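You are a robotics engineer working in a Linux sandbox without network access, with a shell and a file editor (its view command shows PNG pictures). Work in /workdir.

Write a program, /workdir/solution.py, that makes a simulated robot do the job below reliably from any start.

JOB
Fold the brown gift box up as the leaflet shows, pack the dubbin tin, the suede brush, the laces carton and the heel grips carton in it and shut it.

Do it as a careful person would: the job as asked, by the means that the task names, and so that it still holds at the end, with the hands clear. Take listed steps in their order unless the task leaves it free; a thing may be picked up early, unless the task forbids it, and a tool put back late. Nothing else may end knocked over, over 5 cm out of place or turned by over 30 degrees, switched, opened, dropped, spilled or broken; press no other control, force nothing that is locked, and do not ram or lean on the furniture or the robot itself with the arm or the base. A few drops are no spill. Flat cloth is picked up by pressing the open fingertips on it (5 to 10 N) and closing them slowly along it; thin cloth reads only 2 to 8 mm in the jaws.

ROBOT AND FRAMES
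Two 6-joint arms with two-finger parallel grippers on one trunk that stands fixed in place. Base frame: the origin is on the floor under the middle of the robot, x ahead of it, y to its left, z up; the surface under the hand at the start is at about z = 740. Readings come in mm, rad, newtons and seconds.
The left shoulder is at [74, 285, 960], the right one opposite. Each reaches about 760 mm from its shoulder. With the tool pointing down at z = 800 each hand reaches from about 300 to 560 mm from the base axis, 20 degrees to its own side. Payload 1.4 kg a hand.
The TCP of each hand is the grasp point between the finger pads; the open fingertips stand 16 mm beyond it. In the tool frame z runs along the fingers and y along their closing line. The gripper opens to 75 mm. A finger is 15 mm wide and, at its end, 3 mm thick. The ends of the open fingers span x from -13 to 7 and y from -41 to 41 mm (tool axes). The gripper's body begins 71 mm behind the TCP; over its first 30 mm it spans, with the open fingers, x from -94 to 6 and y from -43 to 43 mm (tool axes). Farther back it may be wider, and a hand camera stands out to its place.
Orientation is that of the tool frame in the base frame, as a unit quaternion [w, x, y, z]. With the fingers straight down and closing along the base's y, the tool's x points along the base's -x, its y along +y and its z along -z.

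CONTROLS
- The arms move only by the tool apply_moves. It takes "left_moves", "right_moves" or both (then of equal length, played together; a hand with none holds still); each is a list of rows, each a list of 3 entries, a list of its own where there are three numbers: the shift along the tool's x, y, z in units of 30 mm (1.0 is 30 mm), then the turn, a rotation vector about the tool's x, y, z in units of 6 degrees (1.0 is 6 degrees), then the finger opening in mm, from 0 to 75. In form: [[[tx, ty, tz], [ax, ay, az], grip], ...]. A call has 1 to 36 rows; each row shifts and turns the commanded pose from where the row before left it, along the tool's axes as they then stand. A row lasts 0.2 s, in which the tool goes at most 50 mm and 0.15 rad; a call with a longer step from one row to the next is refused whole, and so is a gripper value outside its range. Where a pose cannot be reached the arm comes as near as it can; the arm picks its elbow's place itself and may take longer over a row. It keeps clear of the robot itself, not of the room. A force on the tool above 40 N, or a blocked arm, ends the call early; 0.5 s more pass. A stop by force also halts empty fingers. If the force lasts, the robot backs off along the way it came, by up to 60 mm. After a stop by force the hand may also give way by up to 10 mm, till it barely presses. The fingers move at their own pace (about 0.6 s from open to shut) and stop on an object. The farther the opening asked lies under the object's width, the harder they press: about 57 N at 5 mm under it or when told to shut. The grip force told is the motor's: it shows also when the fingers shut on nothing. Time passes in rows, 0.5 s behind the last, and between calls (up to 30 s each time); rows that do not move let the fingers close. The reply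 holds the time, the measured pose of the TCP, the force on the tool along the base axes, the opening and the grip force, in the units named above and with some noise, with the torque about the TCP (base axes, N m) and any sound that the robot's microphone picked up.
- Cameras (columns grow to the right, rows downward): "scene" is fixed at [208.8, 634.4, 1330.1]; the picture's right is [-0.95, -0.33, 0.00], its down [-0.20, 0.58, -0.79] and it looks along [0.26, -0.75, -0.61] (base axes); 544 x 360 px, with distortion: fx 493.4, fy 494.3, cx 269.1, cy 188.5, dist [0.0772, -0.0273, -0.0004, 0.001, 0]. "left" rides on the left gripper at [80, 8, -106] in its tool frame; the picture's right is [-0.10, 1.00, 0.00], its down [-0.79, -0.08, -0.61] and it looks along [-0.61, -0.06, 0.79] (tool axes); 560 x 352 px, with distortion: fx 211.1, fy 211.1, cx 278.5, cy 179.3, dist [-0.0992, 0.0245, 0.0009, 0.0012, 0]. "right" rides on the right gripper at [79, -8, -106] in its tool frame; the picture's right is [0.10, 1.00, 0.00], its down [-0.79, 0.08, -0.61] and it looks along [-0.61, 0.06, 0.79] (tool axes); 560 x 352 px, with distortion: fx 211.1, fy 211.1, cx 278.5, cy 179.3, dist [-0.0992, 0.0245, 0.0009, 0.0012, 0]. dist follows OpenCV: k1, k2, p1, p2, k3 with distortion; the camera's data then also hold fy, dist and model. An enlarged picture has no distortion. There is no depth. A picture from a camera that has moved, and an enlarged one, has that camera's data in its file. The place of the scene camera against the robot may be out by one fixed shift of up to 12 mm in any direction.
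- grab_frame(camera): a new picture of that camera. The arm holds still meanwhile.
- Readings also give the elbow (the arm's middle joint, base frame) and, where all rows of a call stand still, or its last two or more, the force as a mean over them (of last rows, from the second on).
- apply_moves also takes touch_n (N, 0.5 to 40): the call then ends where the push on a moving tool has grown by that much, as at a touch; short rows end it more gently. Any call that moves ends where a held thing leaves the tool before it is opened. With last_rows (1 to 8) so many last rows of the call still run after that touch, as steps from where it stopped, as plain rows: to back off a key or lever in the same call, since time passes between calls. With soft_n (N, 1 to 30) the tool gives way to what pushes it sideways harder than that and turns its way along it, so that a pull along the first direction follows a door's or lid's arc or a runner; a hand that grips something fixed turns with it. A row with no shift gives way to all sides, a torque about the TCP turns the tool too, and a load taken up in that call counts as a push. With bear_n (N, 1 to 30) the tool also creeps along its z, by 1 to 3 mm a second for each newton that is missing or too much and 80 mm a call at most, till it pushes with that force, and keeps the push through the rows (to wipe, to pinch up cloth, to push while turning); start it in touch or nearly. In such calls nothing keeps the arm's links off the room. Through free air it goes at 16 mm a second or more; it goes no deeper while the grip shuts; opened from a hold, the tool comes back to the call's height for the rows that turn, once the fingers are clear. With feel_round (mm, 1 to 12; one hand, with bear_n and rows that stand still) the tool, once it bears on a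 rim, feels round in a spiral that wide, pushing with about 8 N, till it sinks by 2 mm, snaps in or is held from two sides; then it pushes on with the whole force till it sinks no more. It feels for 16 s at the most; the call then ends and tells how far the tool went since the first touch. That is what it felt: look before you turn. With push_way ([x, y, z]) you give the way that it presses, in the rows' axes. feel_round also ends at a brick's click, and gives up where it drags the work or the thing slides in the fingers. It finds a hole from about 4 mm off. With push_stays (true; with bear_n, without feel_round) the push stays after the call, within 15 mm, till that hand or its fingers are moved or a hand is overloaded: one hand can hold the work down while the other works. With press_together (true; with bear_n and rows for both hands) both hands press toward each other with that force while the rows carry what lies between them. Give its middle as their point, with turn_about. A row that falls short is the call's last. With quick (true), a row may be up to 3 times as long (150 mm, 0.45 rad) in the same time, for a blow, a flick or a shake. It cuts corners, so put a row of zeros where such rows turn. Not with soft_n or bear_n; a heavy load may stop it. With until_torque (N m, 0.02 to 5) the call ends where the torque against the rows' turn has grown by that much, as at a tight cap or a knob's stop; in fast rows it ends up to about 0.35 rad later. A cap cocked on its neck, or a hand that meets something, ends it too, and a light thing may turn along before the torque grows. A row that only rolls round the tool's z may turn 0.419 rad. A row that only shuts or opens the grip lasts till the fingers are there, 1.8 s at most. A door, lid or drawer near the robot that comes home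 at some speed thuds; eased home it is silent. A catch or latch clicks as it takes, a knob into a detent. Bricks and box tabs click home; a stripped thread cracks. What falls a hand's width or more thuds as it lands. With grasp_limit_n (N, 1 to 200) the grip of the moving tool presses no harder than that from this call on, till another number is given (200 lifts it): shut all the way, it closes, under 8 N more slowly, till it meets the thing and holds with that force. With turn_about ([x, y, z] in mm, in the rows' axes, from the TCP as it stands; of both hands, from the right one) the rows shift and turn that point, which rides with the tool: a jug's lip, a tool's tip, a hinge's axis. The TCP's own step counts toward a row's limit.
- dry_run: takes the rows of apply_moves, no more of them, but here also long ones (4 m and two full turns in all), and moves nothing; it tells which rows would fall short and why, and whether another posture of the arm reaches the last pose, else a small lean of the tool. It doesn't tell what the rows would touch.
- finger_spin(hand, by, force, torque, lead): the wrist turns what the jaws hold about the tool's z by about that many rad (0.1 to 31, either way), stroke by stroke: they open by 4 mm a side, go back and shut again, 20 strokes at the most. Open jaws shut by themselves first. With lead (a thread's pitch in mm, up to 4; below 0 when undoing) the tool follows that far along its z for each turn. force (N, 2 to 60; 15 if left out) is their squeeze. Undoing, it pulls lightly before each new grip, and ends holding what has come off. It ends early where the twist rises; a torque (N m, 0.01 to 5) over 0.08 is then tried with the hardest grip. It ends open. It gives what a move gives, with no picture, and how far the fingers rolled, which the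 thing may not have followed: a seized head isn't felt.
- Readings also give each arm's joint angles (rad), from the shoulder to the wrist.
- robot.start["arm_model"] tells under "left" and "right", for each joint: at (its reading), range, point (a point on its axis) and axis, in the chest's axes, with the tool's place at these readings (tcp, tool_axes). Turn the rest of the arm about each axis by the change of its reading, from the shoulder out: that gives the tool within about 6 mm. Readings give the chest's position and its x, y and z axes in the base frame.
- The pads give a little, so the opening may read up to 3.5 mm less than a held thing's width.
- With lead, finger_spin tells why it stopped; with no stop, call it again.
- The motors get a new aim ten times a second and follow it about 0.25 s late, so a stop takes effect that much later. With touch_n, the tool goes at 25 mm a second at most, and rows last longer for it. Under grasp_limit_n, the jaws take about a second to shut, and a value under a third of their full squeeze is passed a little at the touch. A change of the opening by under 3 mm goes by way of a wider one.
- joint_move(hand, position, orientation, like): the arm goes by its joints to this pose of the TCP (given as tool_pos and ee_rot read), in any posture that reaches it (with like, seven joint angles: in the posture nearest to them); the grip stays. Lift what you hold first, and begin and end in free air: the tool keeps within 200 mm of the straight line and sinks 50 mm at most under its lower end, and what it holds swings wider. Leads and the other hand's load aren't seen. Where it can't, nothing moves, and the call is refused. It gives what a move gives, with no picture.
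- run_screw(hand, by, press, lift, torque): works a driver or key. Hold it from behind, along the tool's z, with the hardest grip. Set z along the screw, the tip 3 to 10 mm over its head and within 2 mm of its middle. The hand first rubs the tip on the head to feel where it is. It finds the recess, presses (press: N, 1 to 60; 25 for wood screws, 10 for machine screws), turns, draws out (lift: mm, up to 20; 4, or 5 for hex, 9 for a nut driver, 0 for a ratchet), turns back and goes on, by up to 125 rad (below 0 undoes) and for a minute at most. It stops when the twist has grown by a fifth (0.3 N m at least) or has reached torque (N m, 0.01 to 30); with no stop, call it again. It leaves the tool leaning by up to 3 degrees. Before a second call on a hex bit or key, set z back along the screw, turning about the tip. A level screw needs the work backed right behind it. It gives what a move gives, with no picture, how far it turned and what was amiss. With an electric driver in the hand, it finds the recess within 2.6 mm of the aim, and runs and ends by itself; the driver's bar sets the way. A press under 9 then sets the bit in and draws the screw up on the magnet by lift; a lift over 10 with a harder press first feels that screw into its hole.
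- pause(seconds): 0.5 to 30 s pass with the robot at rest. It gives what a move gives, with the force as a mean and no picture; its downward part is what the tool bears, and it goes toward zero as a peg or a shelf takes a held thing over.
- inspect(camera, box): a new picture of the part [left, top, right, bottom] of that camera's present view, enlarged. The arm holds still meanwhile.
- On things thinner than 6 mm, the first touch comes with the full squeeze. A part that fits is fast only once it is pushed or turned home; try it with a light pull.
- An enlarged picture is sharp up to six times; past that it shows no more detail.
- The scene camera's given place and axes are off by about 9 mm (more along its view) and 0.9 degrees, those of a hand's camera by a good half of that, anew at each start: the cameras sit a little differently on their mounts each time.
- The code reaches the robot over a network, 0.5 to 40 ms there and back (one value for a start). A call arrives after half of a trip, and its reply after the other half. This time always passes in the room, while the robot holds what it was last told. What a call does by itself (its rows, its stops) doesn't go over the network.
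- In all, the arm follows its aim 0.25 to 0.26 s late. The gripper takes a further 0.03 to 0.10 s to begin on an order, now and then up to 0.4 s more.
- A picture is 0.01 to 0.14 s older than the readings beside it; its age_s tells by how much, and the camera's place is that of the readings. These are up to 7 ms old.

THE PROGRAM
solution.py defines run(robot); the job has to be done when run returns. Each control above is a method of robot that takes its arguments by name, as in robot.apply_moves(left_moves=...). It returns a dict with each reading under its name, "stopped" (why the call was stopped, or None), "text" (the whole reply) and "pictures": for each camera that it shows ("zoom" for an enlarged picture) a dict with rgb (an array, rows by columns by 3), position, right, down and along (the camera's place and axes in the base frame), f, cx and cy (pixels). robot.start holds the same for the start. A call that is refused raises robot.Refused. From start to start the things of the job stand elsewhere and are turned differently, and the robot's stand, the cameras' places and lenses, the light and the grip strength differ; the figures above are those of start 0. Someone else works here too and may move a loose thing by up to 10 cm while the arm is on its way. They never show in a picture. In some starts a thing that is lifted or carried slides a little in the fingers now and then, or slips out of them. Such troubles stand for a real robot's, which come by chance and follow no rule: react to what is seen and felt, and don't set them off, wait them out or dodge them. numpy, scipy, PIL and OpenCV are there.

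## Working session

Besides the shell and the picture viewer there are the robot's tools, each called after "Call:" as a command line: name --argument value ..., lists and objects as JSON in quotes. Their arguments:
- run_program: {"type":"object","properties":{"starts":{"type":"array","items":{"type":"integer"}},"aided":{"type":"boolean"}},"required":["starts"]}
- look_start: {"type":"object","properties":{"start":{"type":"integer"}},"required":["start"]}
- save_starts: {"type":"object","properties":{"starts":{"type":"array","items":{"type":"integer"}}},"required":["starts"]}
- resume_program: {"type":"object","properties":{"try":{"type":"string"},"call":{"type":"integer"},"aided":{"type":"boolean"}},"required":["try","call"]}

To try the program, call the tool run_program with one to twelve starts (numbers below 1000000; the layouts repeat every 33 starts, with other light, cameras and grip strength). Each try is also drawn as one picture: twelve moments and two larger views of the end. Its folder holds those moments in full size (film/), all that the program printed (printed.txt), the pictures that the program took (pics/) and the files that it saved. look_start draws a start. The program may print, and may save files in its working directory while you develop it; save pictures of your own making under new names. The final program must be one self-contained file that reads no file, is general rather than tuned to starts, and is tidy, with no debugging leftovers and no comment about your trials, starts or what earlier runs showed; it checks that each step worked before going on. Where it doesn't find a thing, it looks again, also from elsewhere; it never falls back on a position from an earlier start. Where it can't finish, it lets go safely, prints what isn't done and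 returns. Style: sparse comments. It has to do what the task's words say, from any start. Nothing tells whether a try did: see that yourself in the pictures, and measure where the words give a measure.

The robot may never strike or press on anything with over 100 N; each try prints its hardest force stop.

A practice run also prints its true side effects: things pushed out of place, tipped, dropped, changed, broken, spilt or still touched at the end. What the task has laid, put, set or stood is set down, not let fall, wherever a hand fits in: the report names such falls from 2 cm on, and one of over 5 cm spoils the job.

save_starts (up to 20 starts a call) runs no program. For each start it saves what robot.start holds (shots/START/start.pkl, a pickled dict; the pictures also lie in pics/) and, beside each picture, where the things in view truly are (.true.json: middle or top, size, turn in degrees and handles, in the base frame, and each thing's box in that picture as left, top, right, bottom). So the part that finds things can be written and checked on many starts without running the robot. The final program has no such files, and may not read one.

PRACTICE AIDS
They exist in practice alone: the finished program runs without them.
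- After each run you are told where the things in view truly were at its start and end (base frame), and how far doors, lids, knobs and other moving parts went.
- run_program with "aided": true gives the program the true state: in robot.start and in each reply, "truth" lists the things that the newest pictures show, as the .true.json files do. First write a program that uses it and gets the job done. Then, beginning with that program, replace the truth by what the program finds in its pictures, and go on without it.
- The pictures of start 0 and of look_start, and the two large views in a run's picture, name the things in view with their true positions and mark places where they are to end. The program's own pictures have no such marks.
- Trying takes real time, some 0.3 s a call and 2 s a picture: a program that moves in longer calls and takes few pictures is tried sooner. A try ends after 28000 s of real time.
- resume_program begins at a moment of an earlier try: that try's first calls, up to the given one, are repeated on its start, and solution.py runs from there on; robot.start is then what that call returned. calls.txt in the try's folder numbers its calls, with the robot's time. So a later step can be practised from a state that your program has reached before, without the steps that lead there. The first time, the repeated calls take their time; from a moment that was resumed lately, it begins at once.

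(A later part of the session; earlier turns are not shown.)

```bash
cd /workdir && sed -n 1,380p src/job.py
```

```text
# ---------------------------------------------------------------- the job

# Places (x, y, z, turn) from which the hands' cameras see the bench.
LOOKOUTS = [{"left": (420, 215, 950, -90), "right": (420, -230, 950, -90)},
            {"left": (330, 150, 950, 0), "right": (330, -280, 950, 0)},
            {"left": (445, 170, 910, 0), "right": (470, -280, 910, 0)},
            {"left": (320, 50, 935, -20), "right": (320, -170, 950, 20)}]
BENCH = (170, -530), (730, 300)
BENCH_WIDTH = 766  # from the wall to the board with the skateboard parts


class Moved(Trouble):
    """The box was found somewhere else."""


class Lost(Trouble):
    """The box is not to be seen from where the hand is."""


class Job:
    def __init__(self, robot):
        self.robot, self.rig = robot, Rig(robot)
        self.world = World(self.rig, (430, -90, 0))
        self.items, self.packed, self.walls, self.used = {}, {}, [], []
        self.low, self.high = vec(310, -440), vec(630, 225)  # the part of the bench that is known to be free
        self.work, self.placed, self.load = None, False, None

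    # ------------------------------------------------------------ getting about

    def blocks(self, without=None):
        (_, right), (far, left) = self.low, self.high
        around = [((0, right - 300, 0), (1500, right, 2000)), ((far, -900, 0), (1500, 900, TABLE + 40)),
                  ((far + 50, -900, 0), (1500, 900, TABLE + 200)), ((0, left, 0), (1500, 900, TABLE + 20)),
                  ((0, left + 30, 0), (1500, 900, TABLE + 68)), ((200, left + 190, 0), (1500, 900, TABLE + 200))]
        return ([(np.eye(4), np.array(corners, float)) for corners in around]
                + [(item.T, item.bounds) for item in self.items.values() if item is not without]
                + [(self.world.box @ item.T, item.bounds) for item in self.packed.values()])

    def room(self, box=None, folds=None, without=None):
        return Room(self.world.box if box is None else box, {**self.world.angles, **(folds or {})}, self.blocks(without))

    def route(self, hand, goal, first=None, item=None, grasp=None):
        """A free way to the goal, as low as may be if an item is carried; None if there is none."""
        arm, room, first = self.rig.arm[hand], self.room(without=item), first or Step(self.rig.arm[hand].goal.T, goal.grip)
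        other = hull_at(OTHER[hand], self.rig.arm[OTHER[hand]].goal)

        def clearance(step):
            P = hull(hand, joints_for(hand, step.T)[0], grasp.width if item else step.grip)
            below = room.distances(move_pts(step.T @ inv(grasp.T), item.sole())).min() - 4 if item else 99
            return min(room.clearance(P), apart(P, other) - 20, below, 400 * (arm.room(step.T) + 0.005) * (arm.room(step.T) < 0) or 99)

        need = min(14 if item else 25, clearance(first), clearance(goal)) - 1
        best = min(need, 4), None
        for vias in detours(hand, first, goal):
            corners = [first, *vias, goal]
            path = [s for a, b in zip(corners, corners[1:]) for s in by_joints(hand, a, b, 3 if item else 5)]
            clear = 99
            for step in path[::3] + path:
                clear = min(clear, clearance(step))
                if clear <= best[0] - 0.01:
                    break
            else:
                best = clear, path
            if best[1] and best[0] >= need:
                break
        return best[1]

    def travel(self, hand, goal):
        self.rig.realign(hand)
        path = self.route(hand, goal)
        if path is None:
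            aside = self.route(OTHER[hand], rest_step(OTHER[hand]))
            if aside:
                self.rig.play(**{OTHER[hand]: aside})
                path = self.route(hand, goal)
        if path is None:
            raise Trouble(f"no free way for the {hand} hand")
        self.rig.play(**{hand: path})
        self.rig.realign(hand)

    def rest(self, hand):
        if gap(self.rig.arm[hand].goal.T, rest_step(hand).T)[0] > 30:
            self.travel(hand, rest_step(hand))

    def do(self, hand, *steps, speed=8.0, turn=6.0, **options):
        """Plays steps that are given in the box frame."""
        return self.rig.play(**{hand: self.rig.line(hand, *(s.moved(self.world.box) for s in steps), speed=speed, turn=turn)}, **options)

    def lift_off(self, hand, up):
        """Takes the load off a pressed fingertip where it has got to, so that it does not drag the card."""
        arm = self.rig.arm[hand]
        off = (move_pts(arm.true(), arm.goal.at) - move_pts(arm.goal.T, arm.goal.at)) * (1, 1, 0)
        here = arm.goal.moved(pose(p=0.6 * off))
        self.rig.go(hand, here.slack(), here.slack(up), speed=12)

    def retreat(self, *hands):
        """Opens pinching fingers a little and lifts the hands off the work."""
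        rig = self.rig
        for hand in hands or HANDS:
            arm = rig.arm[hand]
            arm.resync(min(max(arm.width + 14 * (arm.width > 1), 0), 75))
            for lift in (0, TABLE + 115 - arm.true()[2, 3]):
                with suppress(Trouble):
                    path = rig.line(hand, *[Step(raised(hand, arm.true(), max(lift, 0)), arm.goal.grip)] * 3, speed=12)
                    rig.play(**{hand: path}, grasp_limit_n=200)
            rig.realign(hand)
        self.world.loosen(8, 4)

    # ------------------------------------------------------------ looking

    def lookout(self, places):
        for hand, (x, y, z, turn) in places.items():
            self.travel(hand, Step(pose(rot(EZ, turn) @ DOWN, (x, y, z)), 75))
        return {hand: self.world.picture(hand) for hand in places}

    def find_box(self, centre, radius, turns):
        W = self.world
        for k in (None, 1, 3, 2):
            views = self.lookout(LOOKOUTS[k]) if k else {hand: W.picture(hand) for hand in HANDS}
            scene = View(self.robot.start["pictures"]["scene"])
            px = scene.pixels([(centre[0] + x, centre[1] + y, TABLE) for x, y in product((-330, 330), repeat=2)])
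            box = np.r_[np.maximum(px.min(0), 0), np.minimum(px.max(0), scene.size)].astype(int).tolist()
            scene = View(self.robot.inspect(camera="scene", box=box)["pictures"]["zoom"])
            places = []
            for view, camera in [(scene, scene.T), *((v, W.camera(h)) for h, v in views.items())]:
                for _, *place in search_box(view, camera, W.angles, centre, radius, turns)[:3]:
                    if all(math.dist(place[:2], p[:2]) > 20 or abs(wrap(place[2] - p[2])) > 8 for p in places):
                        places.append(place)
            if W.search(views, places, 22):
                return
        raise Trouble("the box is not to be seen")

    def look(self, hand, *folds):
        """Brings the belief up to date from this hand's picture, and measures these folds afresh."""
        W = self.world
        view, before = W.picture(hand), W.box
        found = W.take(hand, view)
        if not found:
            places = search_box(view, W.camera(hand), W.angles, W.place, 125, W.place[2] + np.arange(-36, 37, 3))
            if not W.search({hand: view}, [W.place] + [p[1:] for p in places[:3]], 12):
                raise Lost("the box does not look as it should")
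        for name in folds:
            W.measure(hand, view, name)
        if not found and max(np.divide(gap(before, W.box), (15, 5))) > 1:
            raise Moved("the box has moved")

    def is_free(self, name, place):
        """Whether nothing else is known to lie there."""
        return all(math.dist(place[:2], item.T[:2, 3]) > 42 for n, item in self.items.items() if n != name)

    def find_items(self, names, low, high):
        """Looks over that part of the bench, from one place after another, till all are found."""
        W, seen = self.world, {name: [] for name in names}
        for places in LOOKOUTS:
            for hand, view in self.lookout(places).items():
                W.take(hand, view)
                if hand == "right" and len(self.walls) < 2:
                    self.walls += search_wall(view, W.camera(hand))
                    print("   wall", self.walls)  #dev
                for name in seen:
                    seen[name].append(search_item(view, W.camera(hand), Item(name), low, high))
            for name, views in list(seen.items()):
                def support(place):
                    return sum(max((v - 0.12 for v, p in found if math.dist(p[:2], place[:2]) < 25 and v > 0.12), default=0) for found in views)
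                best = max(((support(p), v, *p) for found in views for v, p in found if self.is_free(name, p)), default=(0,))
                print("   seen", name, np.round(best, 2).tolist())  #dev
                if best[0] > 0.16:
                    self.items.setdefault(name, Item(name)).T = lying(best[2:])
                    del seen[name]
            if not seen and len(self.walls) > 1:
                return
        if seen:
            raise Trouble(f"the {next(iter(seen))} is not to be seen")

    def find(self, name, hand):
        """Looks for the item from close above where it was, else from afar; tells whether it was seen from close."""
        W, item = self.world, self.items[name]
        view, centre = W.picture(hand), item.T[:2, 3]

        def expected(place):
            turn = wrap(2 * (place[2] - heading(item.T[:3, 0]))) / 2 * (not item.round)
            return 1 + 0.8 * math.exp(-(math.dist(place[:2], centre) / 25) ** 2 - (turn / 15) ** 2)

        for reach in (40, 130):
            found = [(value * expected(place), *place, rise) for rise in (-8, 0, 8)
                     for value, place in search_item(view, pose(p=rise * EZ) @ W.camera(hand), item, centre - reach, centre + reach)
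                     if self.is_free(name, place)]
            value, *place, rise = max(found, default=(0, 0, 0, 0, 0))
            print("   find", name, round(value, 2), np.array(place), rise, place[:2] - centre)  #dev
            if value > 0.2:
                item.T = lying(place)
                return True
        self.find_items([name], np.maximum(centre - 200, BENCH[0]), np.minimum(centre + 200, BENCH[1]))
        return False

    def survey(self):
        W = self.world
        self.find_box(vec(430, -90), 260, np.arange(-180, 180, 4))
        self.find_items(ITEMS, *BENCH)
        if self.walls:
            self.low[1], self.high[1] = max(self.walls) + 10, min(self.walls) + BENCH_WIDTH
        card = move_pts(W.box, np.c_[MARKS[:, :2], 0 * MARKS[:, 0]])
        things = np.concatenate([move_pts(item.T, item.sole()) for item in self.items.values()])
        self.low = np.minimum(self.low, things.min(0)[:2] - (0, 32))
        self.high = np.max([self.high, things.max(0)[:2] + (15, 26), card.max(0)[:2] + 5], 0)
        self.work = vec(np.clip(self.high[0] - 260, 400, 435), np.clip(self.low[1] + 452, -60, 10), -98)

    # ------------------------------------------------------------ moving the box

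    def shift_box(self, place):
        """Takes the box by an upright side and slides it to that place, with new holds as needed."""
        W, rig = self.world, self.rig
        self.clear_way(place)
        for _ in range(8):
            path = box_path(W.place, place)
            if np.linalg.norm(W.place[:2] - place[:2]) < 12 and abs(wrap(W.place[2] - place[2])) < 4:
                return
            boxes = [lying(p) for p in path]
            rooms = [self.room(b) for b in boxes]
            best = 0, None
            for s, hand in product((1, -1), HANDS):
                for way in self.varied(across(Handle, (0, -30, 30), s)) if W.angles["side", s] > 60 else ():
                    merits = [Trial(rig.arm[hand], [way.at(z, 40).moved(W.box) for z in (20, 70)], rooms[0], way.touching).merit]
                    while merits[-1] > 0 and len(merits) <= len(boxes):
                        k = len(merits) - 1
                        merits.append(Trial(rig.arm[hand], [way.at(z, 40).moved(boxes[k]) for z in (20, 70)], rooms[k], way.touching).merit)
                    good = [m for m in merits if m > 0]
                    if len(good) > 2 and 6 * len(good) + min(good) - way.cost > best[0]:
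                        best = 6 * len(good) + min(good) - way.cost, (hand, way, path[len(good) - 2])
            if best[1] is None:
                break
            hand, way, end = best[1]
            self.used.append(way.key)
            print("shift", hand, way.frame[:3, 3], way.flip, way.lean, end)  #dev
            self.rest(OTHER[hand])
            self.travel(hand, way.at(70, 40).moved(W.box))
            self.look(hand)
            self.do(hand, way.at(20, 40), speed=15)
            rig.settle(hand, 3)
            rig.grip(hand, 0, 25)
            rig.play(**{hand: [way.at(20, 0).moved(lying(p)) for p in box_path(W.place, end, 3)]})
            rig.settle(hand, 3)
            W.moved_to(inv(way.at(20, 0).T), rig.arm[hand].true())
            rig.grip(hand, 40, 200)
            self.do(hand, way.at(70, 40), speed=15)
            self.look(hand)
        raise Trouble("the box does not get to its place")

    def set_aside(self, item, suits):
        """Puts the item down at a free place near by that suits."""
        others, spots = Room(self.world.box, self.world.angles, self.blocks(item)), []
        for p in product(np.arange(self.low[0] + 45, 600, 20), np.arange(self.low[1], self.high[1], 10), (0,) if item.round else (0, 90)):
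            T, cost = lying(p), math.dist(p[:2], item.T[:2, 3]) / 25 + abs(p[0] - 420) / 25
            if cost < 20 and others.distances(move_pts(T, item.sole() + CARD * EZ)).min() > 17:
                spots.append((cost, T))
        spots = list(islice(((cost, T) for cost, T in sorted(spots, key=lambda s: s[0]) if suits(T)), 36))[::3]
        hand, _, T = self.pick(item.name, lambda: spots, 16)
        if not self.put(T, 18):
            raise Trouble(f"the {item.name} does not get down")
        self.find(item.name, hand)

    def clear_way(self, place):
        """Sets aside the items that lie where the card has to pass."""
        W = self.world
        for _ in range(6):
            rooms = [Room(lying(p), W.angles, []) for p in box_path(W.place, place, 6)]

            def spare(item, T):
                sole = move_pts(T, item.sole() + CARD * EZ)
                return min(min(room.distances(sole).min() for room in rooms) - 18, rooms[-1].distances(sole).min() - 36)

            item = min(self.items.values(), key=lambda item: spare(item, item.T), default=None)
            if item is None or spare(item, item.T) > -6:
                return
            self.set_aside(item, lambda T: spare(item, T) > 0)
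        raise Trouble("the items stay in the way of the box")

    # ------------------------------------------------------------ folding

    def varied(self, ways):
        """A way that has been tried before counts for less."""
        for way in ways:
            way.cost += 2 * self.used.count(way.key)
        return ways

    def one_way(self, name, ways):
        best = choose_one(self.rig.arm, self.world.box, self.varied(ways), self.room())
        if best is None:
            raise Trouble(f"no way to reach the {name}")
        self.used.append(best[2].key)
        print("way", name, round(best[0], 1), best[1], best[2].flip, best[2].lean, best[2].frame[:3, 3])  #dev
        self.rest(OTHER[best[1]])
        return best[1:]

    def take_places(self, name):
        W = self.world
        later = self.room(folds={"back": 92, "lid": 14}) if name == "back" else None
        ways, held = fold_moves(name, W.angles)
        best = choose(self.rig.arm, W.box, self.varied(ways), held, self.room(), later)
        if best is None:
            raise Trouble(f"no way to reach the {name}")
        _, hand, way, hold = best
        self.used.append(way.key)
        print("way", name, hand, round(best[0], 1), {k: v for k, v in way.__dict__.items() if k in ("flip", "lean", "first", "last")}, move_pts(hold.T, hold.at), hold.T[:3, 2])  #dev
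        self.travel(hand, way.above(45).moved(W.box))
        self.look(hand)
        self.travel(OTHER[hand], hold.slack(45).moved(W.box))
        self.do(OTHER[hand], hold.slack(2), hold, speed=12)
        return hand, way, hold

    def let_go(self, hand, hold):
        self.do(OTHER[hand], hold.slack(), hold.slack(60), speed=15)
        self.world.loosen(3, 1.5)

    def lever(self, hand, way, rest, slant, goal):
        """One hold on a panel that stands at rest degrees. Tells where it may stand now, and how the fingertips slid."""
        rig, arm, flat, low = self.rig, self.rig.arm[hand], rest < 8, rest < 16
        first, press, up = slant * np.clip((16 - rest) / 10, 0, 1), 11 if flat else 24, way.edge(rest)[1] / 2
        self.do(hand, way.stand(first, 75, up=17 + up), speed=12)
        if flat:
            self.look(hand)
        self.do(hand, way.stand(first, 75, up=8 + up), speed=5)
        rig.settle(hand, 1.0)
        self.do(hand, way.stand(first, 75), way.stand(first, 75, press=press), speed=4)
        before, meets = arm.true()[:3, 3], way.opening(first, rest)
        self.do(hand, *[way.stand(first, 75 if flat else meets, meets - 26, press)] * 5, grasp_limit_n=10)
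        span, outward = arm.width, (arm.true()[:3, 3] - before) @ (self.world.box @ way.frame)[:3, 1]
        print("   rest", round(rest), "foot", round(way.foot), "slant", round(slant, 1), "span", round(span - meets, 1), "outward", round(outward, 1), rig.last[hand + "_grip_force"])  #dev
        if span < meets - (way.foot - 5 if flat else 22):
            self.do(hand, *[way.stand(first, 75, press=press / 2)] * 3, grasp_limit_n=200)
            return rest, outward
        way.foot += min(span + 2.5 - meets, 0) if flat else 0
        self.world.expect(way.name, rest, 12)
        shut, most = way.opening(way.tilt, goal if way.foot > 35 else min(goal, 105)), way.carried(rest, first, way.tilt)
        tilts = [*np.arange(first + 2, way.tilt, 3.5), *[way.tilt] * 5]
        steps = [way.stand(t, max(way.opening(t, min(way.carried(rest, first, t), goal)) - 3, shut), shut, 26) for t in tilts]
        if low:
            self.do(hand, way.stand(first, span, span - 6, 24), *steps[:4], grasp_limit_n=20)
        self.do(hand, *steps[4 * low:], grasp_limit_n=14 if low else way.squeeze)
        print("   most", most, "w", round(arm.width, 1), "shut", round(shut, 1))  #dev
        self.mark(hand, "tipped")  #dev
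        if way.foot > 35 and arm.width < way.opening(way.tilt, min(goal, 108)) + 2:
            self.do(hand, *[way.stand(way.tilt, shut, press=26)] * 4, grasp_limit_n=15)
            goal > 110 and self.mark(hand, "curled")  #dev
            rig.wait(12 if goal > 110 else 4)
            after = 0.59 * (goal - 10)
        elif low and arm.width < shut + 3:
            after = 4
        else:
            rig.wait(4)
            after = 0.57 * (min(most, goal) - 9) * way.stays
        self.do(hand, *[way.stand(t, w, press=22) for t, w in zip(np.linspace(way.tilt, 4, 6), np.linspace(min(arm.width + 8, 75), 75, 6))],
                grasp_limit_n=200)
        return after, outward

    def fold_up(self, name, least, goal):
        """Levers a panel up, hold by hold, till it stays at the least angle."""
        W, slant = self.world, -2.0
        hand, way = self.one_way(name, lever_moves(name))
        way.hardest = max(28 - sum(key[0] == name for key in self.used), 24)
        self.travel(hand, way.set_for(W.angles[name]).stand(slant, 75, up=55).moved(W.box))
        stalled = 0
        while stalled < 5:
            self.look(hand, name)
            rest = W.angles[name]
            if rest > least:
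                return
            after, outward = self.lever(hand, way.set_for(rest), rest, slant, goal)
            self.lift_off(hand, 55)
            self.rig.realign(hand)
            W.loosen(3, 1.5)
            W.expect(name, after, min(1 + after / 7, 10))
            slant = np.clip(slant + np.clip(0.3 * (outward - 0.5), -1.7, 1.7) * (rest < 8), -6, 2)
            stalled += 1 if after < rest + 8 else 0.5
        raise Trouble(f"the {name} does not come up")

    def fold_ear(self, name):
        W = self.world
```

```bash
cd /workdir && sed -n 381,740p src/job.py
```

```text
        if W.angles[name] > 62:
            return
        hand, way, hold = self.take_places(name)
        self.do(hand, way.above(25), speed=15)
        self.look(hand, name)
        if abs(W.angles[name] - way.rest) > 20:
            raise Trouble(f"the {name} stands elsewhere")
        self.do(hand, way.above(0), speed=8)
        self.rig.settle(hand, 2)
        self.do(hand, *[way.closing(k / 5) for k in range(1, 6)], grasp_limit_n=200)
        self.do(hand, *way.sweep(), way.sweep()[-1], turn=8, grasp_limit_n=25)
        self.mark(hand, "end")  #dev
        self.rig.wait(10)
        self.do(hand, *[way.at(deg, 0) for deg in np.linspace(way.last, 82, 7)], *[way.at(80, 28)] * 3, way.at(80, 28, 45), turn=8)
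        self.let_go(hand, hold)
        W.expect(name, 80, 9)
        self.look(hand, name)
        if W.angles[name] < 62:
            raise Trouble(f"the {name} has sprung back")

    def crease_front(self, hand, way):
        """Raises the front wall and creases its top over; tells whether that has got past the ears."""
        arm = self.rig.arm[hand]
        self.do(hand, *way.sweep(), speed=6)
        for press, aside in ((16, 4), (16, -6), (22, 2), (22, -6), (0, 0)):
            high = (move_pts(arm.true(), arm.goal.at) - move_pts(arm.goal.T, arm.goal.at))[2]
            self.mark(hand, "swept")  #dev
            if high < 0 or not press:
                break
            self.do(hand, *[way.creasing(press, aside)] * 6, speed=3)
        self.rig.wait(8)
        self.do(hand, *way.back(), speed=12)
        return -23 < high < 0

    def roll_front(self, hand, way):
        """Draws the inner wall down against the ears and eases the squeeze while its tabs sink into the slots."""
        arm, self.rig.clicks, self.world.outcomes = self.rig.arm[hand], 0, CREASED
        self.do(hand, *way.again(), speed=7)
        self.do(hand, *way.tuck(), way.tuck()[-1], speed=4)
        self.mark(hand, "tuck")  #dev
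        self.do(hand, way.step((-12, 8), 0, 27, 0, (-3, 0)), *[way.astride(10, 0)] * 8, grasp_limit_n=25)
        self.do(hand, *[way.astride(10, 0)] * 5, grasp_limit_n=200)
        self.mark(hand, "squeezed")  #dev
        if not 5 < arm.width < 13:
            self.world.outcomes = UNCREASED + CREASED[:2]
        else:
            self.do(hand, *[way.astride(10, 0)] * 4, *[way.astride(3, 0, 22)] * 4, speed=3, grasp_limit_n=12)
            self.mark(hand, "dragged")  #dev
            self.do(hand, *[way.astride(3, 0, 8)] * 5, grasp_limit_n=5)
        ajar, wide = arm.width + 3.5, max(30, arm.width + 15)
        self.do(hand, *[way.astride(4, ajar)] * 4, *[way.astride(14, wide)] * 3, way.astride(90, wide), grasp_limit_n=200)

    def fold_front(self):
        W = self.world
        hand, way, hold = self.take_places("front")
        if not way.creased:
            self.do(hand, way.above(15), speed=15)
            self.look(hand)
            self.do(hand, way.above(6), speed=5)
            self.rig.settle(hand)
        W.outcomes = UNCREASED
        if way.creased or self.crease_front(hand, way):
            self.roll_front(hand, way)
        self.let_go(hand, hold)
        self.look(hand)

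    def seat(self, along):
        """Presses on the rim, ever harder till the tabs click."""
        W = self.world
        hand, way = self.one_way("rim", across(Seat, (along,)))
        self.travel(hand, way.at(90).moved(W.box))
        self.look(hand)
        self.do(hand, way.at(56), way.at(52), speed=12)
        self.rig.settle(hand)
        W.outcomes = CREASED
        for press in (10, 17, 23):
            self.do(hand, *[way.at(45, press)] * 3, speed=3)
            self.mark(hand, f"press {press}")  #dev
            if self.rig.clicks >= 2 and press > 10:
                break
        self.lift_off(hand, 45)
        W.loosen(2, 1)
        self.look(hand)

    def fold_front_wall(self):
        W = self.world
        for k, along in enumerate((0, 0, 0, 50, -50, 0)):
            if W.outcomes:
                self.look("left")
            if W.angles["front"] < 20:
                self.fold_up("rim", min(8 + 6 * k, 15), 105)
            if W.angles["front"] < 80:
                self.fold_front()
            if W.angles["front"] >= 80:
                self.seat(along)
            if W.angles["front"] >= 80 and self.rig.clicks >= 2:
                return W.believe(*W.supposing({name: (90, 2) for name in FRONT}))
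        raise Trouble("the tabs of the inner wall have not clicked")

    def fold_back(self):
        hand, way, hold = self.take_places("back")
        self.do(hand, way.above(12), speed=10)
        self.rig.settle(hand, 1.5)
        self.do(hand, *way.sweep(), speed=7)
        self.mark(hand, "swept")  #dev
        self.rig.wait(15)
        self.do(hand, *way.back(), speed=15)
        self.let_go(hand, hold)
        self.world.expect("back", 48, 5)
        self.world.expect("lid", 2, 4)
        self.look(hand, "back")
        if self.world.angles["back"] < 35:
            raise Trouble("the back wall has sprung back")

    # ------------------------------------------------------------ packing

    def has_hold(self, hand, item):
        return min(abs(self.rig.arm[hand].width + 1.5 - item.size[1:])) < 4

    def pick(self, name, spots, spare):
        """Lifts the item in a way that suits one of the spots, and takes it over there."""
        rig, looked, unseen = self.rig, False, 0
        for _ in range(9):
            item = self.items[name]
            best = choose_grasp(rig.arm, item, spots(), self.room(without=item), spare)
            if best is None:
                raise Trouble(f"no way to take the {name}")
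            _, hand, grasp, A, B = best
            print("pick", name, round(best[0], 1), hand, grasp.lean, grasp.slant, A[:2, 3], round(heading(A[:3, 0])), B[:2, 3], round(heading(B[:3, 0])))  #dev
            arm, above = rig.arm[hand], grasp.taking(66, 45).moved(A)
            self.rest(OTHER[hand])
            if not looked or max(np.divide(gap(arm.goal.T, above.T), (22, 20))) > 1:
                self.travel(hand, above)
                if not (looked and unseen):
                    looked, unseen = True, not self.find(name, hand)
                    continue
            lifted = grasp.taking(66, -75).moved(A)
            route = self.route(hand, grasp.at(66, -75).moved(B), lifted, item, grasp)
            if route is None:
                raise Trouble(f"no free way for the {name}")
            print("   carry", len(route), round(max(s.T[2, 3] for s in route) - TABLE))  #dev
            rig.go(hand, grasp.taking(30, 22 + 12 * unseen).moved(A), speed=12)
            rig.settle(hand, 1.5)
            rig.go(hand, grasp.taking(0, 22 + 12 * unseen).moved(A), speed=8)
            rig.settle(hand, 2, 2)
            rig.go(hand, grasp.taking(-3, 22, 3).moved(A))
            rig.grip(hand, 0, 40)
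            self.mark(hand, "gripped")  #dev
            if self.has_hold(hand, item):
                grasp.T[0, 3] += np.clip((inv(A) @ arm.true())[0, 3] - grasp.T[0, 3], -8, 8)
                self.load, rig.lost_at = (hand, grasp, item), None
                rig.go(hand, lifted, speed=12)
                rig.play(**{hand: route})
                if self.has_hold(hand, item):
                    return hand, grasp, B
                self.note_drop()
            rig.grip(hand, min(grasp.width + 20, 75), 200)
            self.retreat(hand)
            self.find(name, hand)
            looked = False
        raise Trouble(f"the {name} cannot be picked up")

    def note_drop(self):
        (hand, grasp, item), self.load = self.load, None
        fall = (self.rig.lost_at or {hand: self.rig.arm[hand].true()})[hand] @ inv(grasp.T)
        item.T = lying((*fall[:2, 3], heading(fall[:3, 0])))
        print("   DROPPED", fall[:3, 3])  #dev

    def put(self, T, spare):
        """Sets the held item down and lets go; if it does not get down, lifts it again and tells so."""
        hand, grasp, item = self.load
        rig, arm = self.rig, self.rig.arm[hand]
        for up in (45, 9):
            rig.go(hand, grasp.at(up, -75).moved(T), speed=8)
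            rig.settle(hand, 1.3, 2)
        rig.go(hand, grasp.at(-3, -75).moved(T), grasp.at(-3, -75, 3).moved(T), speed=4)
        self.mark(hand, "down")  #dev
        down = arm.true()[2, 3] - arm.goal.T[2, 3] < 12
        if down:
            self.load, item.T = None, T
        rig.play(**{hand: [grasp.at(0, spare if down else -75).moved(T)] * 3}, grasp_limit_n=40)
        rig.go(hand, grasp.at(66, spare if down else -75).moved(T), speed=10)
        return down

    def put_back(self):
        """Takes the held item back to where it lay."""
        hand, grasp, item = self.load
        if not self.has_hold(hand, item):
            return self.note_drop()
        arm, above = self.rig.arm[hand], grasp.at(66, -75).moved(min(item.alike(item.T), key=lambda T: gap(T @ grasp.T, self.rig.arm[hand].true())[1]))
        arm.resync(0)
        self.rig.go(hand, Step(raised(hand, arm.true(), max(above.T[2, 3] - arm.true()[2, 3], 0)), 0), speed=12)
        route = self.route(hand, above, None, item, grasp)
        if route is None:
            raise Trouble(f"no free way for the {item.name}")
        self.rig.play(**{hand: route})
        if not self.put(above.T @ inv(grasp.at(66, -75).T), 18):
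            raise Trouble(f"the {item.name} does not get down")

    def lies_inside(self, item):
        return (abs(move_pts(inv(self.world.box) @ item.T, item.sole())[:, :2]) < (72, 104)).all()

    def stow(self, name):
        W, spot, item = self.world, lying(ITEMS[name][1], CARD), self.items[name]
        if choose_grasp(self.rig.arm, item, [(0, W.box @ spot)], self.room(without=item), 6) is None:
            card = Room(W.box, W.angles, [])
            self.set_aside(item, lambda T: card.distances(move_pts(T, item.sole())).min() > 45)
        hand, grasp, B = self.pick(name, lambda: [(0, W.box @ spot)], 6)
        spot, corners = inv(W.box) @ B, move_pts(inv(grasp.T), list(product(*(item.bounds + [[-4], [4]]).T)))
        for _ in range(3):
            if not W.take(hand, W.picture(hand, corners)):
                self.look(OTHER[hand])
            if self.put(W.box @ spot, 7):
                self.inside(hand, item)  #dev
                return
        raise Trouble(f"the {name} does not go in")

    def pack(self, name):
        if not self.lies_inside(self.items[name]):
            self.stow(name)
        item = self.packed[name] = self.items.pop(name)
        item.T = inv(self.world.box) @ item.T

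    # ------------------------------------------------------------ shutting

    def both(self, **paths):
        """Moves the two hands together through as many steps each, given in the box frame."""
        self.rig.play(**{hand: [a.toward(b, t).moved(self.world.box) for a, b in zip(steps, steps[1:]) for t in (1 / 3, 2 / 3, 1)]
                         for hand, steps in paths.items()})

    def shut(self):
        W, rig = self.world, self.rig
        room = self.room(folds={"back": 90, "lid": 90, "flap": 90})
        push, tuck = (choose_one({hand: rig.arm[hand]}, W.box, across(kind, (0,)), room) for hand, kind in (("right", Shut), ("left", Tuck)))
        if push is None or tuck is None:
            raise Trouble("no way to reach the lid")
        print("shut", [(round(w[0], 1), w[2].flip, w[2].lean) for w in (push, tuck)])  #dev
        push, tuck = push[2], tuck[2]
        self.rest("right")
        self.travel("left", tuck.foot(70).moved(W.box))
        self.look("left")
        self.do("left", tuck.foot(8), speed=10)
        rig.settle("left", 1.5)
        self.do("left", tuck.foot(-2), tuck.foot(0, 16), speed=4)
        steps = push.sweep(W.angles["back"])
        self.travel("right", steps[0].moved(W.box))
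        self.look("right")
        self.do("right", steps[1])
        rig.settle("right", 2)
        self.do("right", *steps[2:], *[push.claw(32, 6, 1.5)] * 2, speed=6)
        self.mark("right", "claw")  #dev
        W.loosen(4, 1.5)
        W.expect("back", 90, 2)
        W.expect("lid", 57, 4)
        self.do("left", tuck.foot(0), tuck.foot(12), speed=6)
        self.do("left", tuck.step((-165, 70), 35, 0, 0), tuck.flap(40, 54, 0, 45), speed=12)
        self.look("left", "flap")
        tuck.rest = W.angles["flap"]
        land, bend = tuck.land(), tuck.bend()
        self.do("left", land[0], speed=10)
        rig.settle("left", 1)
        self.do("left", land[1], speed=4)
        self.both(left=land[1:], right=[push.claw(32, down, 1.5) for down in (6, 3.5, 0)])
        self.mark("left", "landed")  #dev
        bend, backing = land[-1:] + bend, [push.claw(32, 0, 1.5)] + [push.claw(32, 0, s.force[0] + 1, 87) for s in bend]
        self.both(left=bend[:4], right=backing[:4])
        self.mark("left", "bent")  #dev
        self.both(left=bend[3:], right=backing[3:])
        self.mark("left", "lowered")  #dev
        self.both(left=bend[-1:] * 2 + tuck.leave(),
                  right=[backing[-1], push.claw(11, 6, -backing[-1].force[0], 87), push.claw(11, 8, 1, 87), push.press(12), push.press(15)])
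        self.mark("left", "off")  #dev
        rig.wait(15)
        self.lift_off("right", 40)
        W.loosen(5, 2)
        for name, angle, doubt in (("back", 89, 2), ("lid", 93, 3), ("flap", 85, 0)):
            W.expect(name, angle, doubt)
        self.look("left", "lid")
        if W.angles["lid"] < 84:
            W.expect("flap", 62, 10)
            W.expect("back", 70, 12)
            raise Trouble("the lid has sprung open")

    # ------------------------------------------------------------ the whole job

    def fold_side(self, s):
        name = "side", s
        if choose_one(self.rig.arm, self.world.box, lever_moves(name), self.room()) is None and self.world.angles["side", -s] > 60:
            self.shift_box(self.work)
        self.fold_up(name, 80, 156)

    def fold_sides(self):
        merit = {s: (choose_one(self.rig.arm, self.world.box, lever_moves(("side", s)), self.room()) or [-99])[0] for s in (1, -1)}
        for s in sorted(merit, key=lambda s: -merit[s] - 200 * (self.world.angles["side", s] > 8)):
            if self.world.angles["side", s] < 80:
                self.fold_side(s)

    def place_box(self):
        self.placed = False
        self.shift_box(self.work)
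        self.placed = True

    def steps(self):
        sides = {1: "left", -1: "right"}
        return [("find the things", self.survey),
                ("fold the sides up", self.fold_sides),
                ("turn the box", self.place_box),
                *((f"fold the {sides[s]} {ear} in", lambda name=(ear, s): self.fold_ear(name))
                  for ear, s in (("front ear", 1), ("front ear", -1), ("back ear", -1), ("back ear", 1))),
                ("roll the front wall over", self.fold_front_wall),
                *((f"fold the {sides[s]} wing up", lambda s=s: self.fold_up(("wing", s), 85, 160)) for s in sides),
                ("fold the flap up", lambda: self.fold_up("flap", 48, 105)),
                ("fold the back wall up", self.fold_back),
                *((f"pack the {name}", lambda name=name: self.pack(name)) for name in ITEMS),
                ("shut the lid", self.shut)]

    def recover(self, trouble):
        W = self.world
        if self.load:
            self.put_back()
        self.retreat()
        if isinstance(trouble, Lost):
            self.find_box(W.place[:2], 160, W.place[2] + np.arange(-60, 61, 4))
        if self.placed and max(np.divide(gap(W.box, lying(self.work)), (30, 10))) > 1:
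            self.place_box()

    def attempt(self, step):
        trouble = None
        for _ in range(5):
            try:
                if trouble:
                    self.recover(trouble)
                step()
                return True
            except (Trouble, self.robot.Refused) as error:
                trouble = error
                print("TROUBLE", self.robot.n, repr(trouble)[:110], [f.name + str(f.lineno) for f in traceback.extract_tb(trouble.__traceback__)][1:4])  #dev
                self.mark("left", "trouble", "scene")  #dev
        return False

    def finish(self):
        """Sets down what is held and takes the hands clear."""
        with suppress(Trouble, self.robot.Refused):
            if self.load:
                self.put_back()
            self.retreat()
            for hand in HANDS:
                self.rest(hand)


def run(robot):
    job = Job(robot)
    steps = job.steps()
    while steps and job.attempt(steps[0][1]):
        steps.pop(0)
    job.finish()
    print("Not done: " + "; ".join(name for name, _ in steps) if steps else "The box is folded, packed and shut.")
```

```bash
cd /workdir && cat src/motion.py src/model.py
```

```text
# ---------------------------------------------------------------- motion

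STIFF = vec(80, 80, 80, 10, 10, 10)                 # N m / rad
STICK = np.radians([0.3, 1.15, 1.0, 1.5, 1.4, 1.7])  # lag of each joint behind its aim, from friction
TIP = 16.0


class Trouble(Exception):
    pass


def jacobian(hand, q, point):
    s = SIDE[hand]
    axes = (-s * EZ, EY, EY, EY, s * EX, s * EZ)
    return np.array([np.cross(F[:3, :3] @ a, point - F[:3, 3]) for F, a in zip(arm_frames(hand, q), axes)]).T


def strain(hand, q, step):
    """How far the joints' aims have to lead for the step's force, and how far the tool's would; it counts as blocked at 150."""
    if not step.force.any():
        return 0 * q, 0.0
    J = jacobian(hand, q, move_pts(step.T, step.at))
    turns = J.T @ step.force / 1000 / STIFF
    lead = np.linalg.norm(J @ turns)
    return turns * min(1, 118 / lead), lead


class Step:
    """One row: the tool's true pose, the opening, and the force that the tool is to exert at a point of it."""

    def __init__(self, T, grip, force=(0, 0, 0), at=(0, 0, TIP)):
        self.T, self.grip, self.force, self.at = T, float(grip), np.array(force, float), np.array(at, float)

    def moved(self, T):
        return Step(T @ self.T, self.grip, T[:3, :3] @ self.force, self.at)

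    def slack(self, lift=0.0):
        return Step(pose(p=lift * EZ) @ self.T, self.grip, at=self.at)

    def toward(self, other, t):
        return Step(blend(self.T, other.T, t), self.grip + t * (other.grip - self.grip),
                    self.force + t * (other.force - self.force), self.at + t * (other.at - self.at))


class Arm:
    def __init__(self, hand, reading):
        self.hand = hand
        self.offset = np.zeros(6)  # true joint angles less the read ones
        self.mount, self.mount_quality = None, 0.0
        self.update(reading)
        self.resync(75)
        self.travel = np.zeros(6)
        self.aim, self.sure = self.read.copy(), True  # the commanded pose, and whether it is known for sure

    def resync(self, grip):
        """Makes the pose that the tool has got to its goal."""
        self.q_goal, self.goal = self.q.copy(), Step(self.true(), grip)
        self.way, self.trim = np.zeros(6), np.zeros(6)

    def update(self, r):
        h = self.hand
        w, x, y, z = r[h + "_ee_rot"]
        self.q = np.array(r[h + "_joint angles"])[[0, 1, 3, 4, 5, 6]]
        self.read = pose(Rotation.from_quat([x, y, z, w]).as_matrix(), r[h + "_tool_pos"])
        self.q += joints_for(h, self.read)[0] - self.q if abs(joints_for(h, self.read)[0] - self.q).max() < 0.02 else 0
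        self.width = r[h + "_gripper_width"]
        self.force = np.array(r[h + "_ft_force"])

    def true(self):
        return arm_frames(self.hand, self.q + self.offset)[-1]

    def set_offset(self, offset):
        self.offset = offset
        self.goal = Step(arm_frames(self.hand, self.q_goal + offset)[-1], self.goal.grip, self.goal.force, self.goal.at)

    def room(self, T):
        """How far the joints stay from their limits at a true pose of the tool."""
        q, room = joints_for(self.hand, T)
        q = q - self.offset
        return min(room + 0.05, (q - LOW).min(), (HIGH - q).min())

    def aim_for(self, step):
        """The pose to command so that friction and the wanted force leave the tool at the step's pose."""
        q = joints_for(self.hand, step.T)[0] - self.offset
        self.way = np.clip(self.way + (q - self.q_goal) / math.radians(0.12), -1, 1)
        self.travel += abs(q - self.q_goal)
        self.trim *= np.exp(-abs(q - self.q_goal) / math.radians(8))
        self.q_goal, self.goal = q, step
        q = q + STICK * self.way + self.trim + strain(self.hand, q + self.offset, step)[0]
        return arm_frames(self.hand, np.clip(q, LOW + 0.01, HIGH - 0.01))[-1]


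class Rig:
    def __init__(self, robot):
        self.robot = robot
        self.arm = {h: Arm(h, robot.start) for h in HANDS}
        self.last = robot.start
        self.clicks, self.lost_at = 0, None

    def note(self, reading):
        self.last = reading
        self.clicks += str(reading.get("heard")).count("click")
        for arm in self.arm.values():
            arm.update(reading)
            if reading["stopped"]:
                arm.aim, arm.sure = arm.read.copy(), False

    def play(self, left=None, right=None, **options):
        paths = {h: p for h, p in (("left", left), ("right", right)) if p}
        count = max(len(p) for p in paths.values())
        for h, path in paths.items():
            if min(self.arm[h].room(s.T) for s in path) < -0.005:
                raise Trouble(f"the {h} hand cannot reach")
        pressing = max(np.linalg.norm(s.force) for p in paths.values() for s in p) > 15
        aims = {h: [(self.arm[h].aim_for(s), s.grip) for s in p + p[-1:] * (count - len(p))] for h, p in paths.items()}
        self.follow(aims, options, 2 * pressing)

    def follow(self, aims, options, again=0, stride=48):
        """Sends the hands through their lists of (aim, opening). Goes on where the card springs from the fingers,
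        and again times more gently where friction adds up with an intended press to a stop."""
        count = len(next(iter(aims.values())))
        both = {h: aims.get(h, [(arm.aim, arm.goal.grip)] * count) for h, arm in self.arm.items()}
        rows, origin = {h: [] for h in aims}, []
        for k in range(count):
            parts = max(math.ceil(max(d / stride, a / 8.3, 0.01)) for d, a in (gap(self.arm[h].aim, aims[h][k][0]) for h in aims))
            origin += [k] * parts
            for h in aims:
                arm, first, (aim, grip) = self.arm[h], self.arm[h].aim, aims[h][k]
                for i in range(parts):
                    T = blend(first, aim, (i + 1) / parts)
                    D, arm.aim = inv(arm.aim) @ T, T
                    rows[h].append([(D[:3, 3] / 30).round(7).tolist(), (np.degrees(logr(D[:3, :3])) / 6).round(7).tolist(), min(max(grip, 0), 75)])
        for k in range(0, len(origin), 36):
            self.note(self.robot.apply_moves(**{h + "_moves": r[k:k + 36] for h, r in rows.items()}, **options))
            why = self.last["stopped"]
            why and print("   STOP", self.robot.n, why[:75])  #dev
            slipped = why and "left the tool" in why
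            if slipped or why and "force" in why and again > 0:
                self.lost_at = {h: arm.true() for h, arm in self.arm.items()}
                row = re.search(r"row (\d+)", why)
                done = origin[min(k + (int(row.group(1)) if row else 36), len(origin) - 1)]
                return self.follow({h: a[done:] for h, a in both.items()}, options, again - (not slipped), stride if slipped else 16)
            if why:
                raise Trouble(why)
            for h, short in re.findall(r"(left|right) hand out of reach[^:]*: row ([\d, ]*\d)", self.last["text"]):
                print("   SHORT", self.robot.n, h, short, len(origin), re.findall(r"out of reach.*?\((.*)", self.last["text"])[0][:70])  #dev
                self.arm[h].sure = False
                if k + int(short.split(",")[-1]) == len(origin):
                    self.arm[h].aim = self.arm[h].read.copy()
                    raise Trouble(f"the {h} hand falls short")

    def realign(self, hand):
        """In free air: commands the aim outright where a stop has left doubt about it."""
        arm = self.arm[hand]
        if not arm.sure:
            x, y, z, w = Rotation.from_matrix(arm.aim[:3, :3]).as_quat().tolist()
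            with suppress(self.robot.Refused):
                self.note(self.robot.joint_move(hand=hand, position=arm.aim[:3, 3].tolist(), orientation=[w, x, y, z],
                                                like=self.last[hand + "_joint angles"]))
                arm.sure = not self.last["stopped"]

    def line(self, hand, *steps, speed=30.0, turn=6.0):
        """Rows from the arm's present goal through the steps."""
        out, a = [], self.arm[hand].goal
        for b in steps:
            d, ang = gap(a.T, b.T)
            n = math.ceil(max(d / speed, ang / turn, np.linalg.norm(b.force - a.force) / 4, 1))
            out += [a.toward(b, (i + 1) / n) for i in range(n)]
            a = b
        return out

    def go(self, hand, *steps, **pace):
        return self.play(**{hand: self.line(hand, *steps, **pace)})

    def grip(self, hand, width, limit):
        arm = self.arm[hand]
        arm.goal = Step(arm.goal.T, width, arm.goal.force, arm.goal.at)
        self.follow({hand: [(arm.aim, float(width))]}, {"grasp_limit_n": limit})

    def wait(self, seconds):
        self.note(self.robot.pause(seconds=seconds))
        if self.last["stopped"]:
            raise Trouble(self.last["stopped"])

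    def settle(self, hand, within=0.8, tries=3):
        """In free air: takes out what the joints have fallen short of the goal."""
        arm = self.arm[hand]
        for _ in range(tries):
            if np.linalg.norm(move_pts(arm.true(), arm.goal.at) - move_pts(arm.goal.T, arm.goal.at)) < within:
                return
            miss = arm.q_goal - arm.q
            far = abs(miss) > np.radians([0.05, 0.05, 0.05, 0.12, 0.12, 0.3])
            turned = far & (miss * arm.way < 0)
            arm.trim = np.where(turned, -(arm.trim + miss), np.where(far, arm.trim + miss, arm.trim))
            arm.way = np.where(far, np.sign(miss), arm.way)
            self.play(**{hand: [arm.goal]})


# ---------------------------------------------------------------- the box

# Box frame: origin under the middle of the base, x toward the lid, y to the left, z up.
TABLE, CARD = 740.0, 3.0


def mirrored(half):
    return half + [(u, -v) for u, v in half[::-1]]


# name: parent, a point of the crease, its axis, outline on the flat blank
PANELS = {
    "base": (None, (0, 0), (0, 0), mirrored([(67.5, 101.5), (-67.5, 101.5)])),
    "front": ("base", (-67.5, 0), (0, 1), mirrored([(-67.5, 101.5), (-110.5, 101.5)])),
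    "rim": ("front", (-110.5, 0), (0, 1), mirrored([(-110.5, 97.8), (-117.4, 97.5)])),
    "inner": ("rim", (-117.4, 0), (0, 1), mirrored([(-117.4, 97.5), (-156.4, 94.5), (-156.4, 72.5), (-159.4, 70.5),
                                                    (-159.4, 39.5), (-156.4, 37.2)])),
    "back": ("base", (67.5, 0), (0, -1), mirrored([(110.5, 100.2), (67.5, 100.2)])),
    "lid": ("back", (110.5, 0), (0, -1), mirrored([(235.5, 97), (110.5, 97)])),
    "flap": ("lid", (235.5, 0), (0, -1), mirrored([(269.5, 80.1), (235.5, 90.8)])),
}
for _s in (1, -1):
    for _name, _parent, _point, _axis, _outline in (
            ("side", "base", (0, 101.5), (_s, 0), [(64.2, 101.5), (64.2, 142.6), (-64.2, 142.6), (-64.2, 101.5)]),
            ("front ear", ("side", _s), (-64.2, 123), (0, 1),
             [(-64.2, 103.5), (-64.2, 141.1), (-99.5, 141.1), (-118.7, 130.7), (-118.7, 103.5)]),
            ("back ear", ("side", _s), (64.2, 123), (0, -1),
             [(64.2, 103.5), (113.7, 103.5), (113.7, 130.6), (94.2, 141.1), (64.2, 141.1)]),
            ("wing", "lid", (173, 97), (_s, 0),
             [(228, 97), (214, 130.8), (154, 130.8), (140, 124), (130, 117.3), (122.6, 110.5), (118, 103.7),
              (116.3, 97)])):
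        PANELS[_name, _s] = (_parent, (_point[0], _point[1] * _s), _axis, [(u, v * _s) for u, v in _outline][::_s])
SLOTS = [[(-57.7, 37.2 * s), (-57.7, 73.5 * s), (-62.5, 73.5 * s), (-62.5, 37.2 * s)] for s in (1, -1)]

# name: length, width, height; its place in the box and the way its length runs there
ITEMS = {
    "laces carton": ((75, 30, 18), (32, -44, 90)),
    "heel grips carton": ((62, 36, 18), (29, 40, 90)),
    "suede brush": ((90, 28, 26), (-25, 39, 90)),
    "dubbin tin": ((54, 54, 22), (-16, -52, 0)),
}


def lying(place, z=TABLE):
    return pose(rot(EZ, place[2]), (place[0], place[1], z))


class Item:
    """One of the things to pack: its size as it lies, and the pose of the middle of its underside."""

    def __init__(self, name, T=None, size=None):
        self.name, self.T, self.size = name, T, vec(*(size or ITEMS[name][0]))
        self.round, self.bristles = name == "dubbin tin", name == "suede brush"
        self.bounds = np.array([(-0.5, -0.5, 0), (0.5, 0.5, 1)]) * self.size

    def sole(self):
        if self.round:
            return np.array([(*self.size[0] / 2 * vec(math.cos(a), math.sin(a)), 0) for a in np.arange(14) * math.pi / 7])
        return np.array([(x, y, 0) for x in np.linspace(-0.5, 0.5, 7) for y in (-0.5, 0.5)]) * self.size

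    def alike(self, T):
        return [T @ pose(rot(EZ, turn)) for turn in range(0, 360, 30 if self.round else 180)]


def panel_pose(name, angles):
    """Takes points of the flat blank to where the folds (degrees) put that panel, in the box frame."""
    parent, point, axis, _ = PANELS[name]
    if parent is None:
        return np.eye(4)
    return panel_pose(parent, angles) @ about((*point, CARD / 2), (*axis, 0), angles.get(name, 0.0))


# ---------------------------------------------------------------- pictures

class View:
    def __init__(self, pic):
        self.rgb = pic["rgb"]
        u, _, vt = np.linalg.svd(np.array([pic["right"], pic["down"], pic["along"]], float).T)
        self.T = pose(u @ vt, pic["position"])
        self.f = vec(pic["f"], pic.get("fy", pic["f"]))
        self.c = vec(pic["cx"], pic["cy"])
        self.dist = np.array(pic.get("dist", np.zeros(5)), float)
        self.size = vec(self.rgb.shape[1], self.rgb.shape[0])
        self.mask = self._tones = None

    def tones(self):
        """Log brightness, two log colour ratios, and the mask."""
        if self._tones is None:
            r, g, b = np.log(self.rgb.astype(np.float32) + 6).transpose(2, 0, 1)
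            mask = np.zeros_like(r) if self.mask is None else self.mask.astype(np.float32)
            self._tones = np.dstack([0.4 * r + 0.45 * g + 0.15 * b, r - g, g - b, mask])
        return self._tones

    def pixels(self, P, T=None):
        T = self.T if T is None else T
        d = (np.asarray(P, float) - T[:3, 3]) @ T[:3, :3]
        z = np.maximum(d[..., 2], 1e-3)
        x, y = d[..., 0] / z, d[..., 1] / z
        k1, k2, p1, p2, _ = self.dist
        r2 = np.minimum(x * x + y * y, 4.0)
        k = 1 + k1 * r2 + k2 * r2 * r2
        return np.stack([x * k + 2 * p1 * x * y + p2 * (r2 + 2 * x * x),
                         y * k + p1 * (r2 + 2 * y * y) + 2 * p2 * x * y], -1) * self.f + self.c

    def rays(self, px):
        d = (np.asarray(px, float) - self.c) / self.f
        x, y = d[..., 0], d[..., 1]
        k1, k2, p1, p2, _ = self.dist
        for _ in range(12 if k1 else 0):
            r2 = x * x + y * y
            k = 1 + k1 * r2 + k2 * r2 * r2
            x, y = ((d[..., 0] - 2 * p1 * x * y - p2 * (r2 + 2 * x * x)) / k,
                    (d[..., 1] - p1 * (r2 + 2 * y * y) - 2 * p2 * x * y) / k)
        return np.stack([x, y, np.ones_like(x)], -1) @ self.T[:3, :3].T

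    def on_level(self, px, z):
        d = self.rays(px)
        return self.T[:3, 3] + d * ((z - self.T[2, 3]) / d[..., 2])[..., None]

    def inside(self, px, margin=0):
        return ((px > margin) & (px < self.size - 1 - margin)).all(-1)
```

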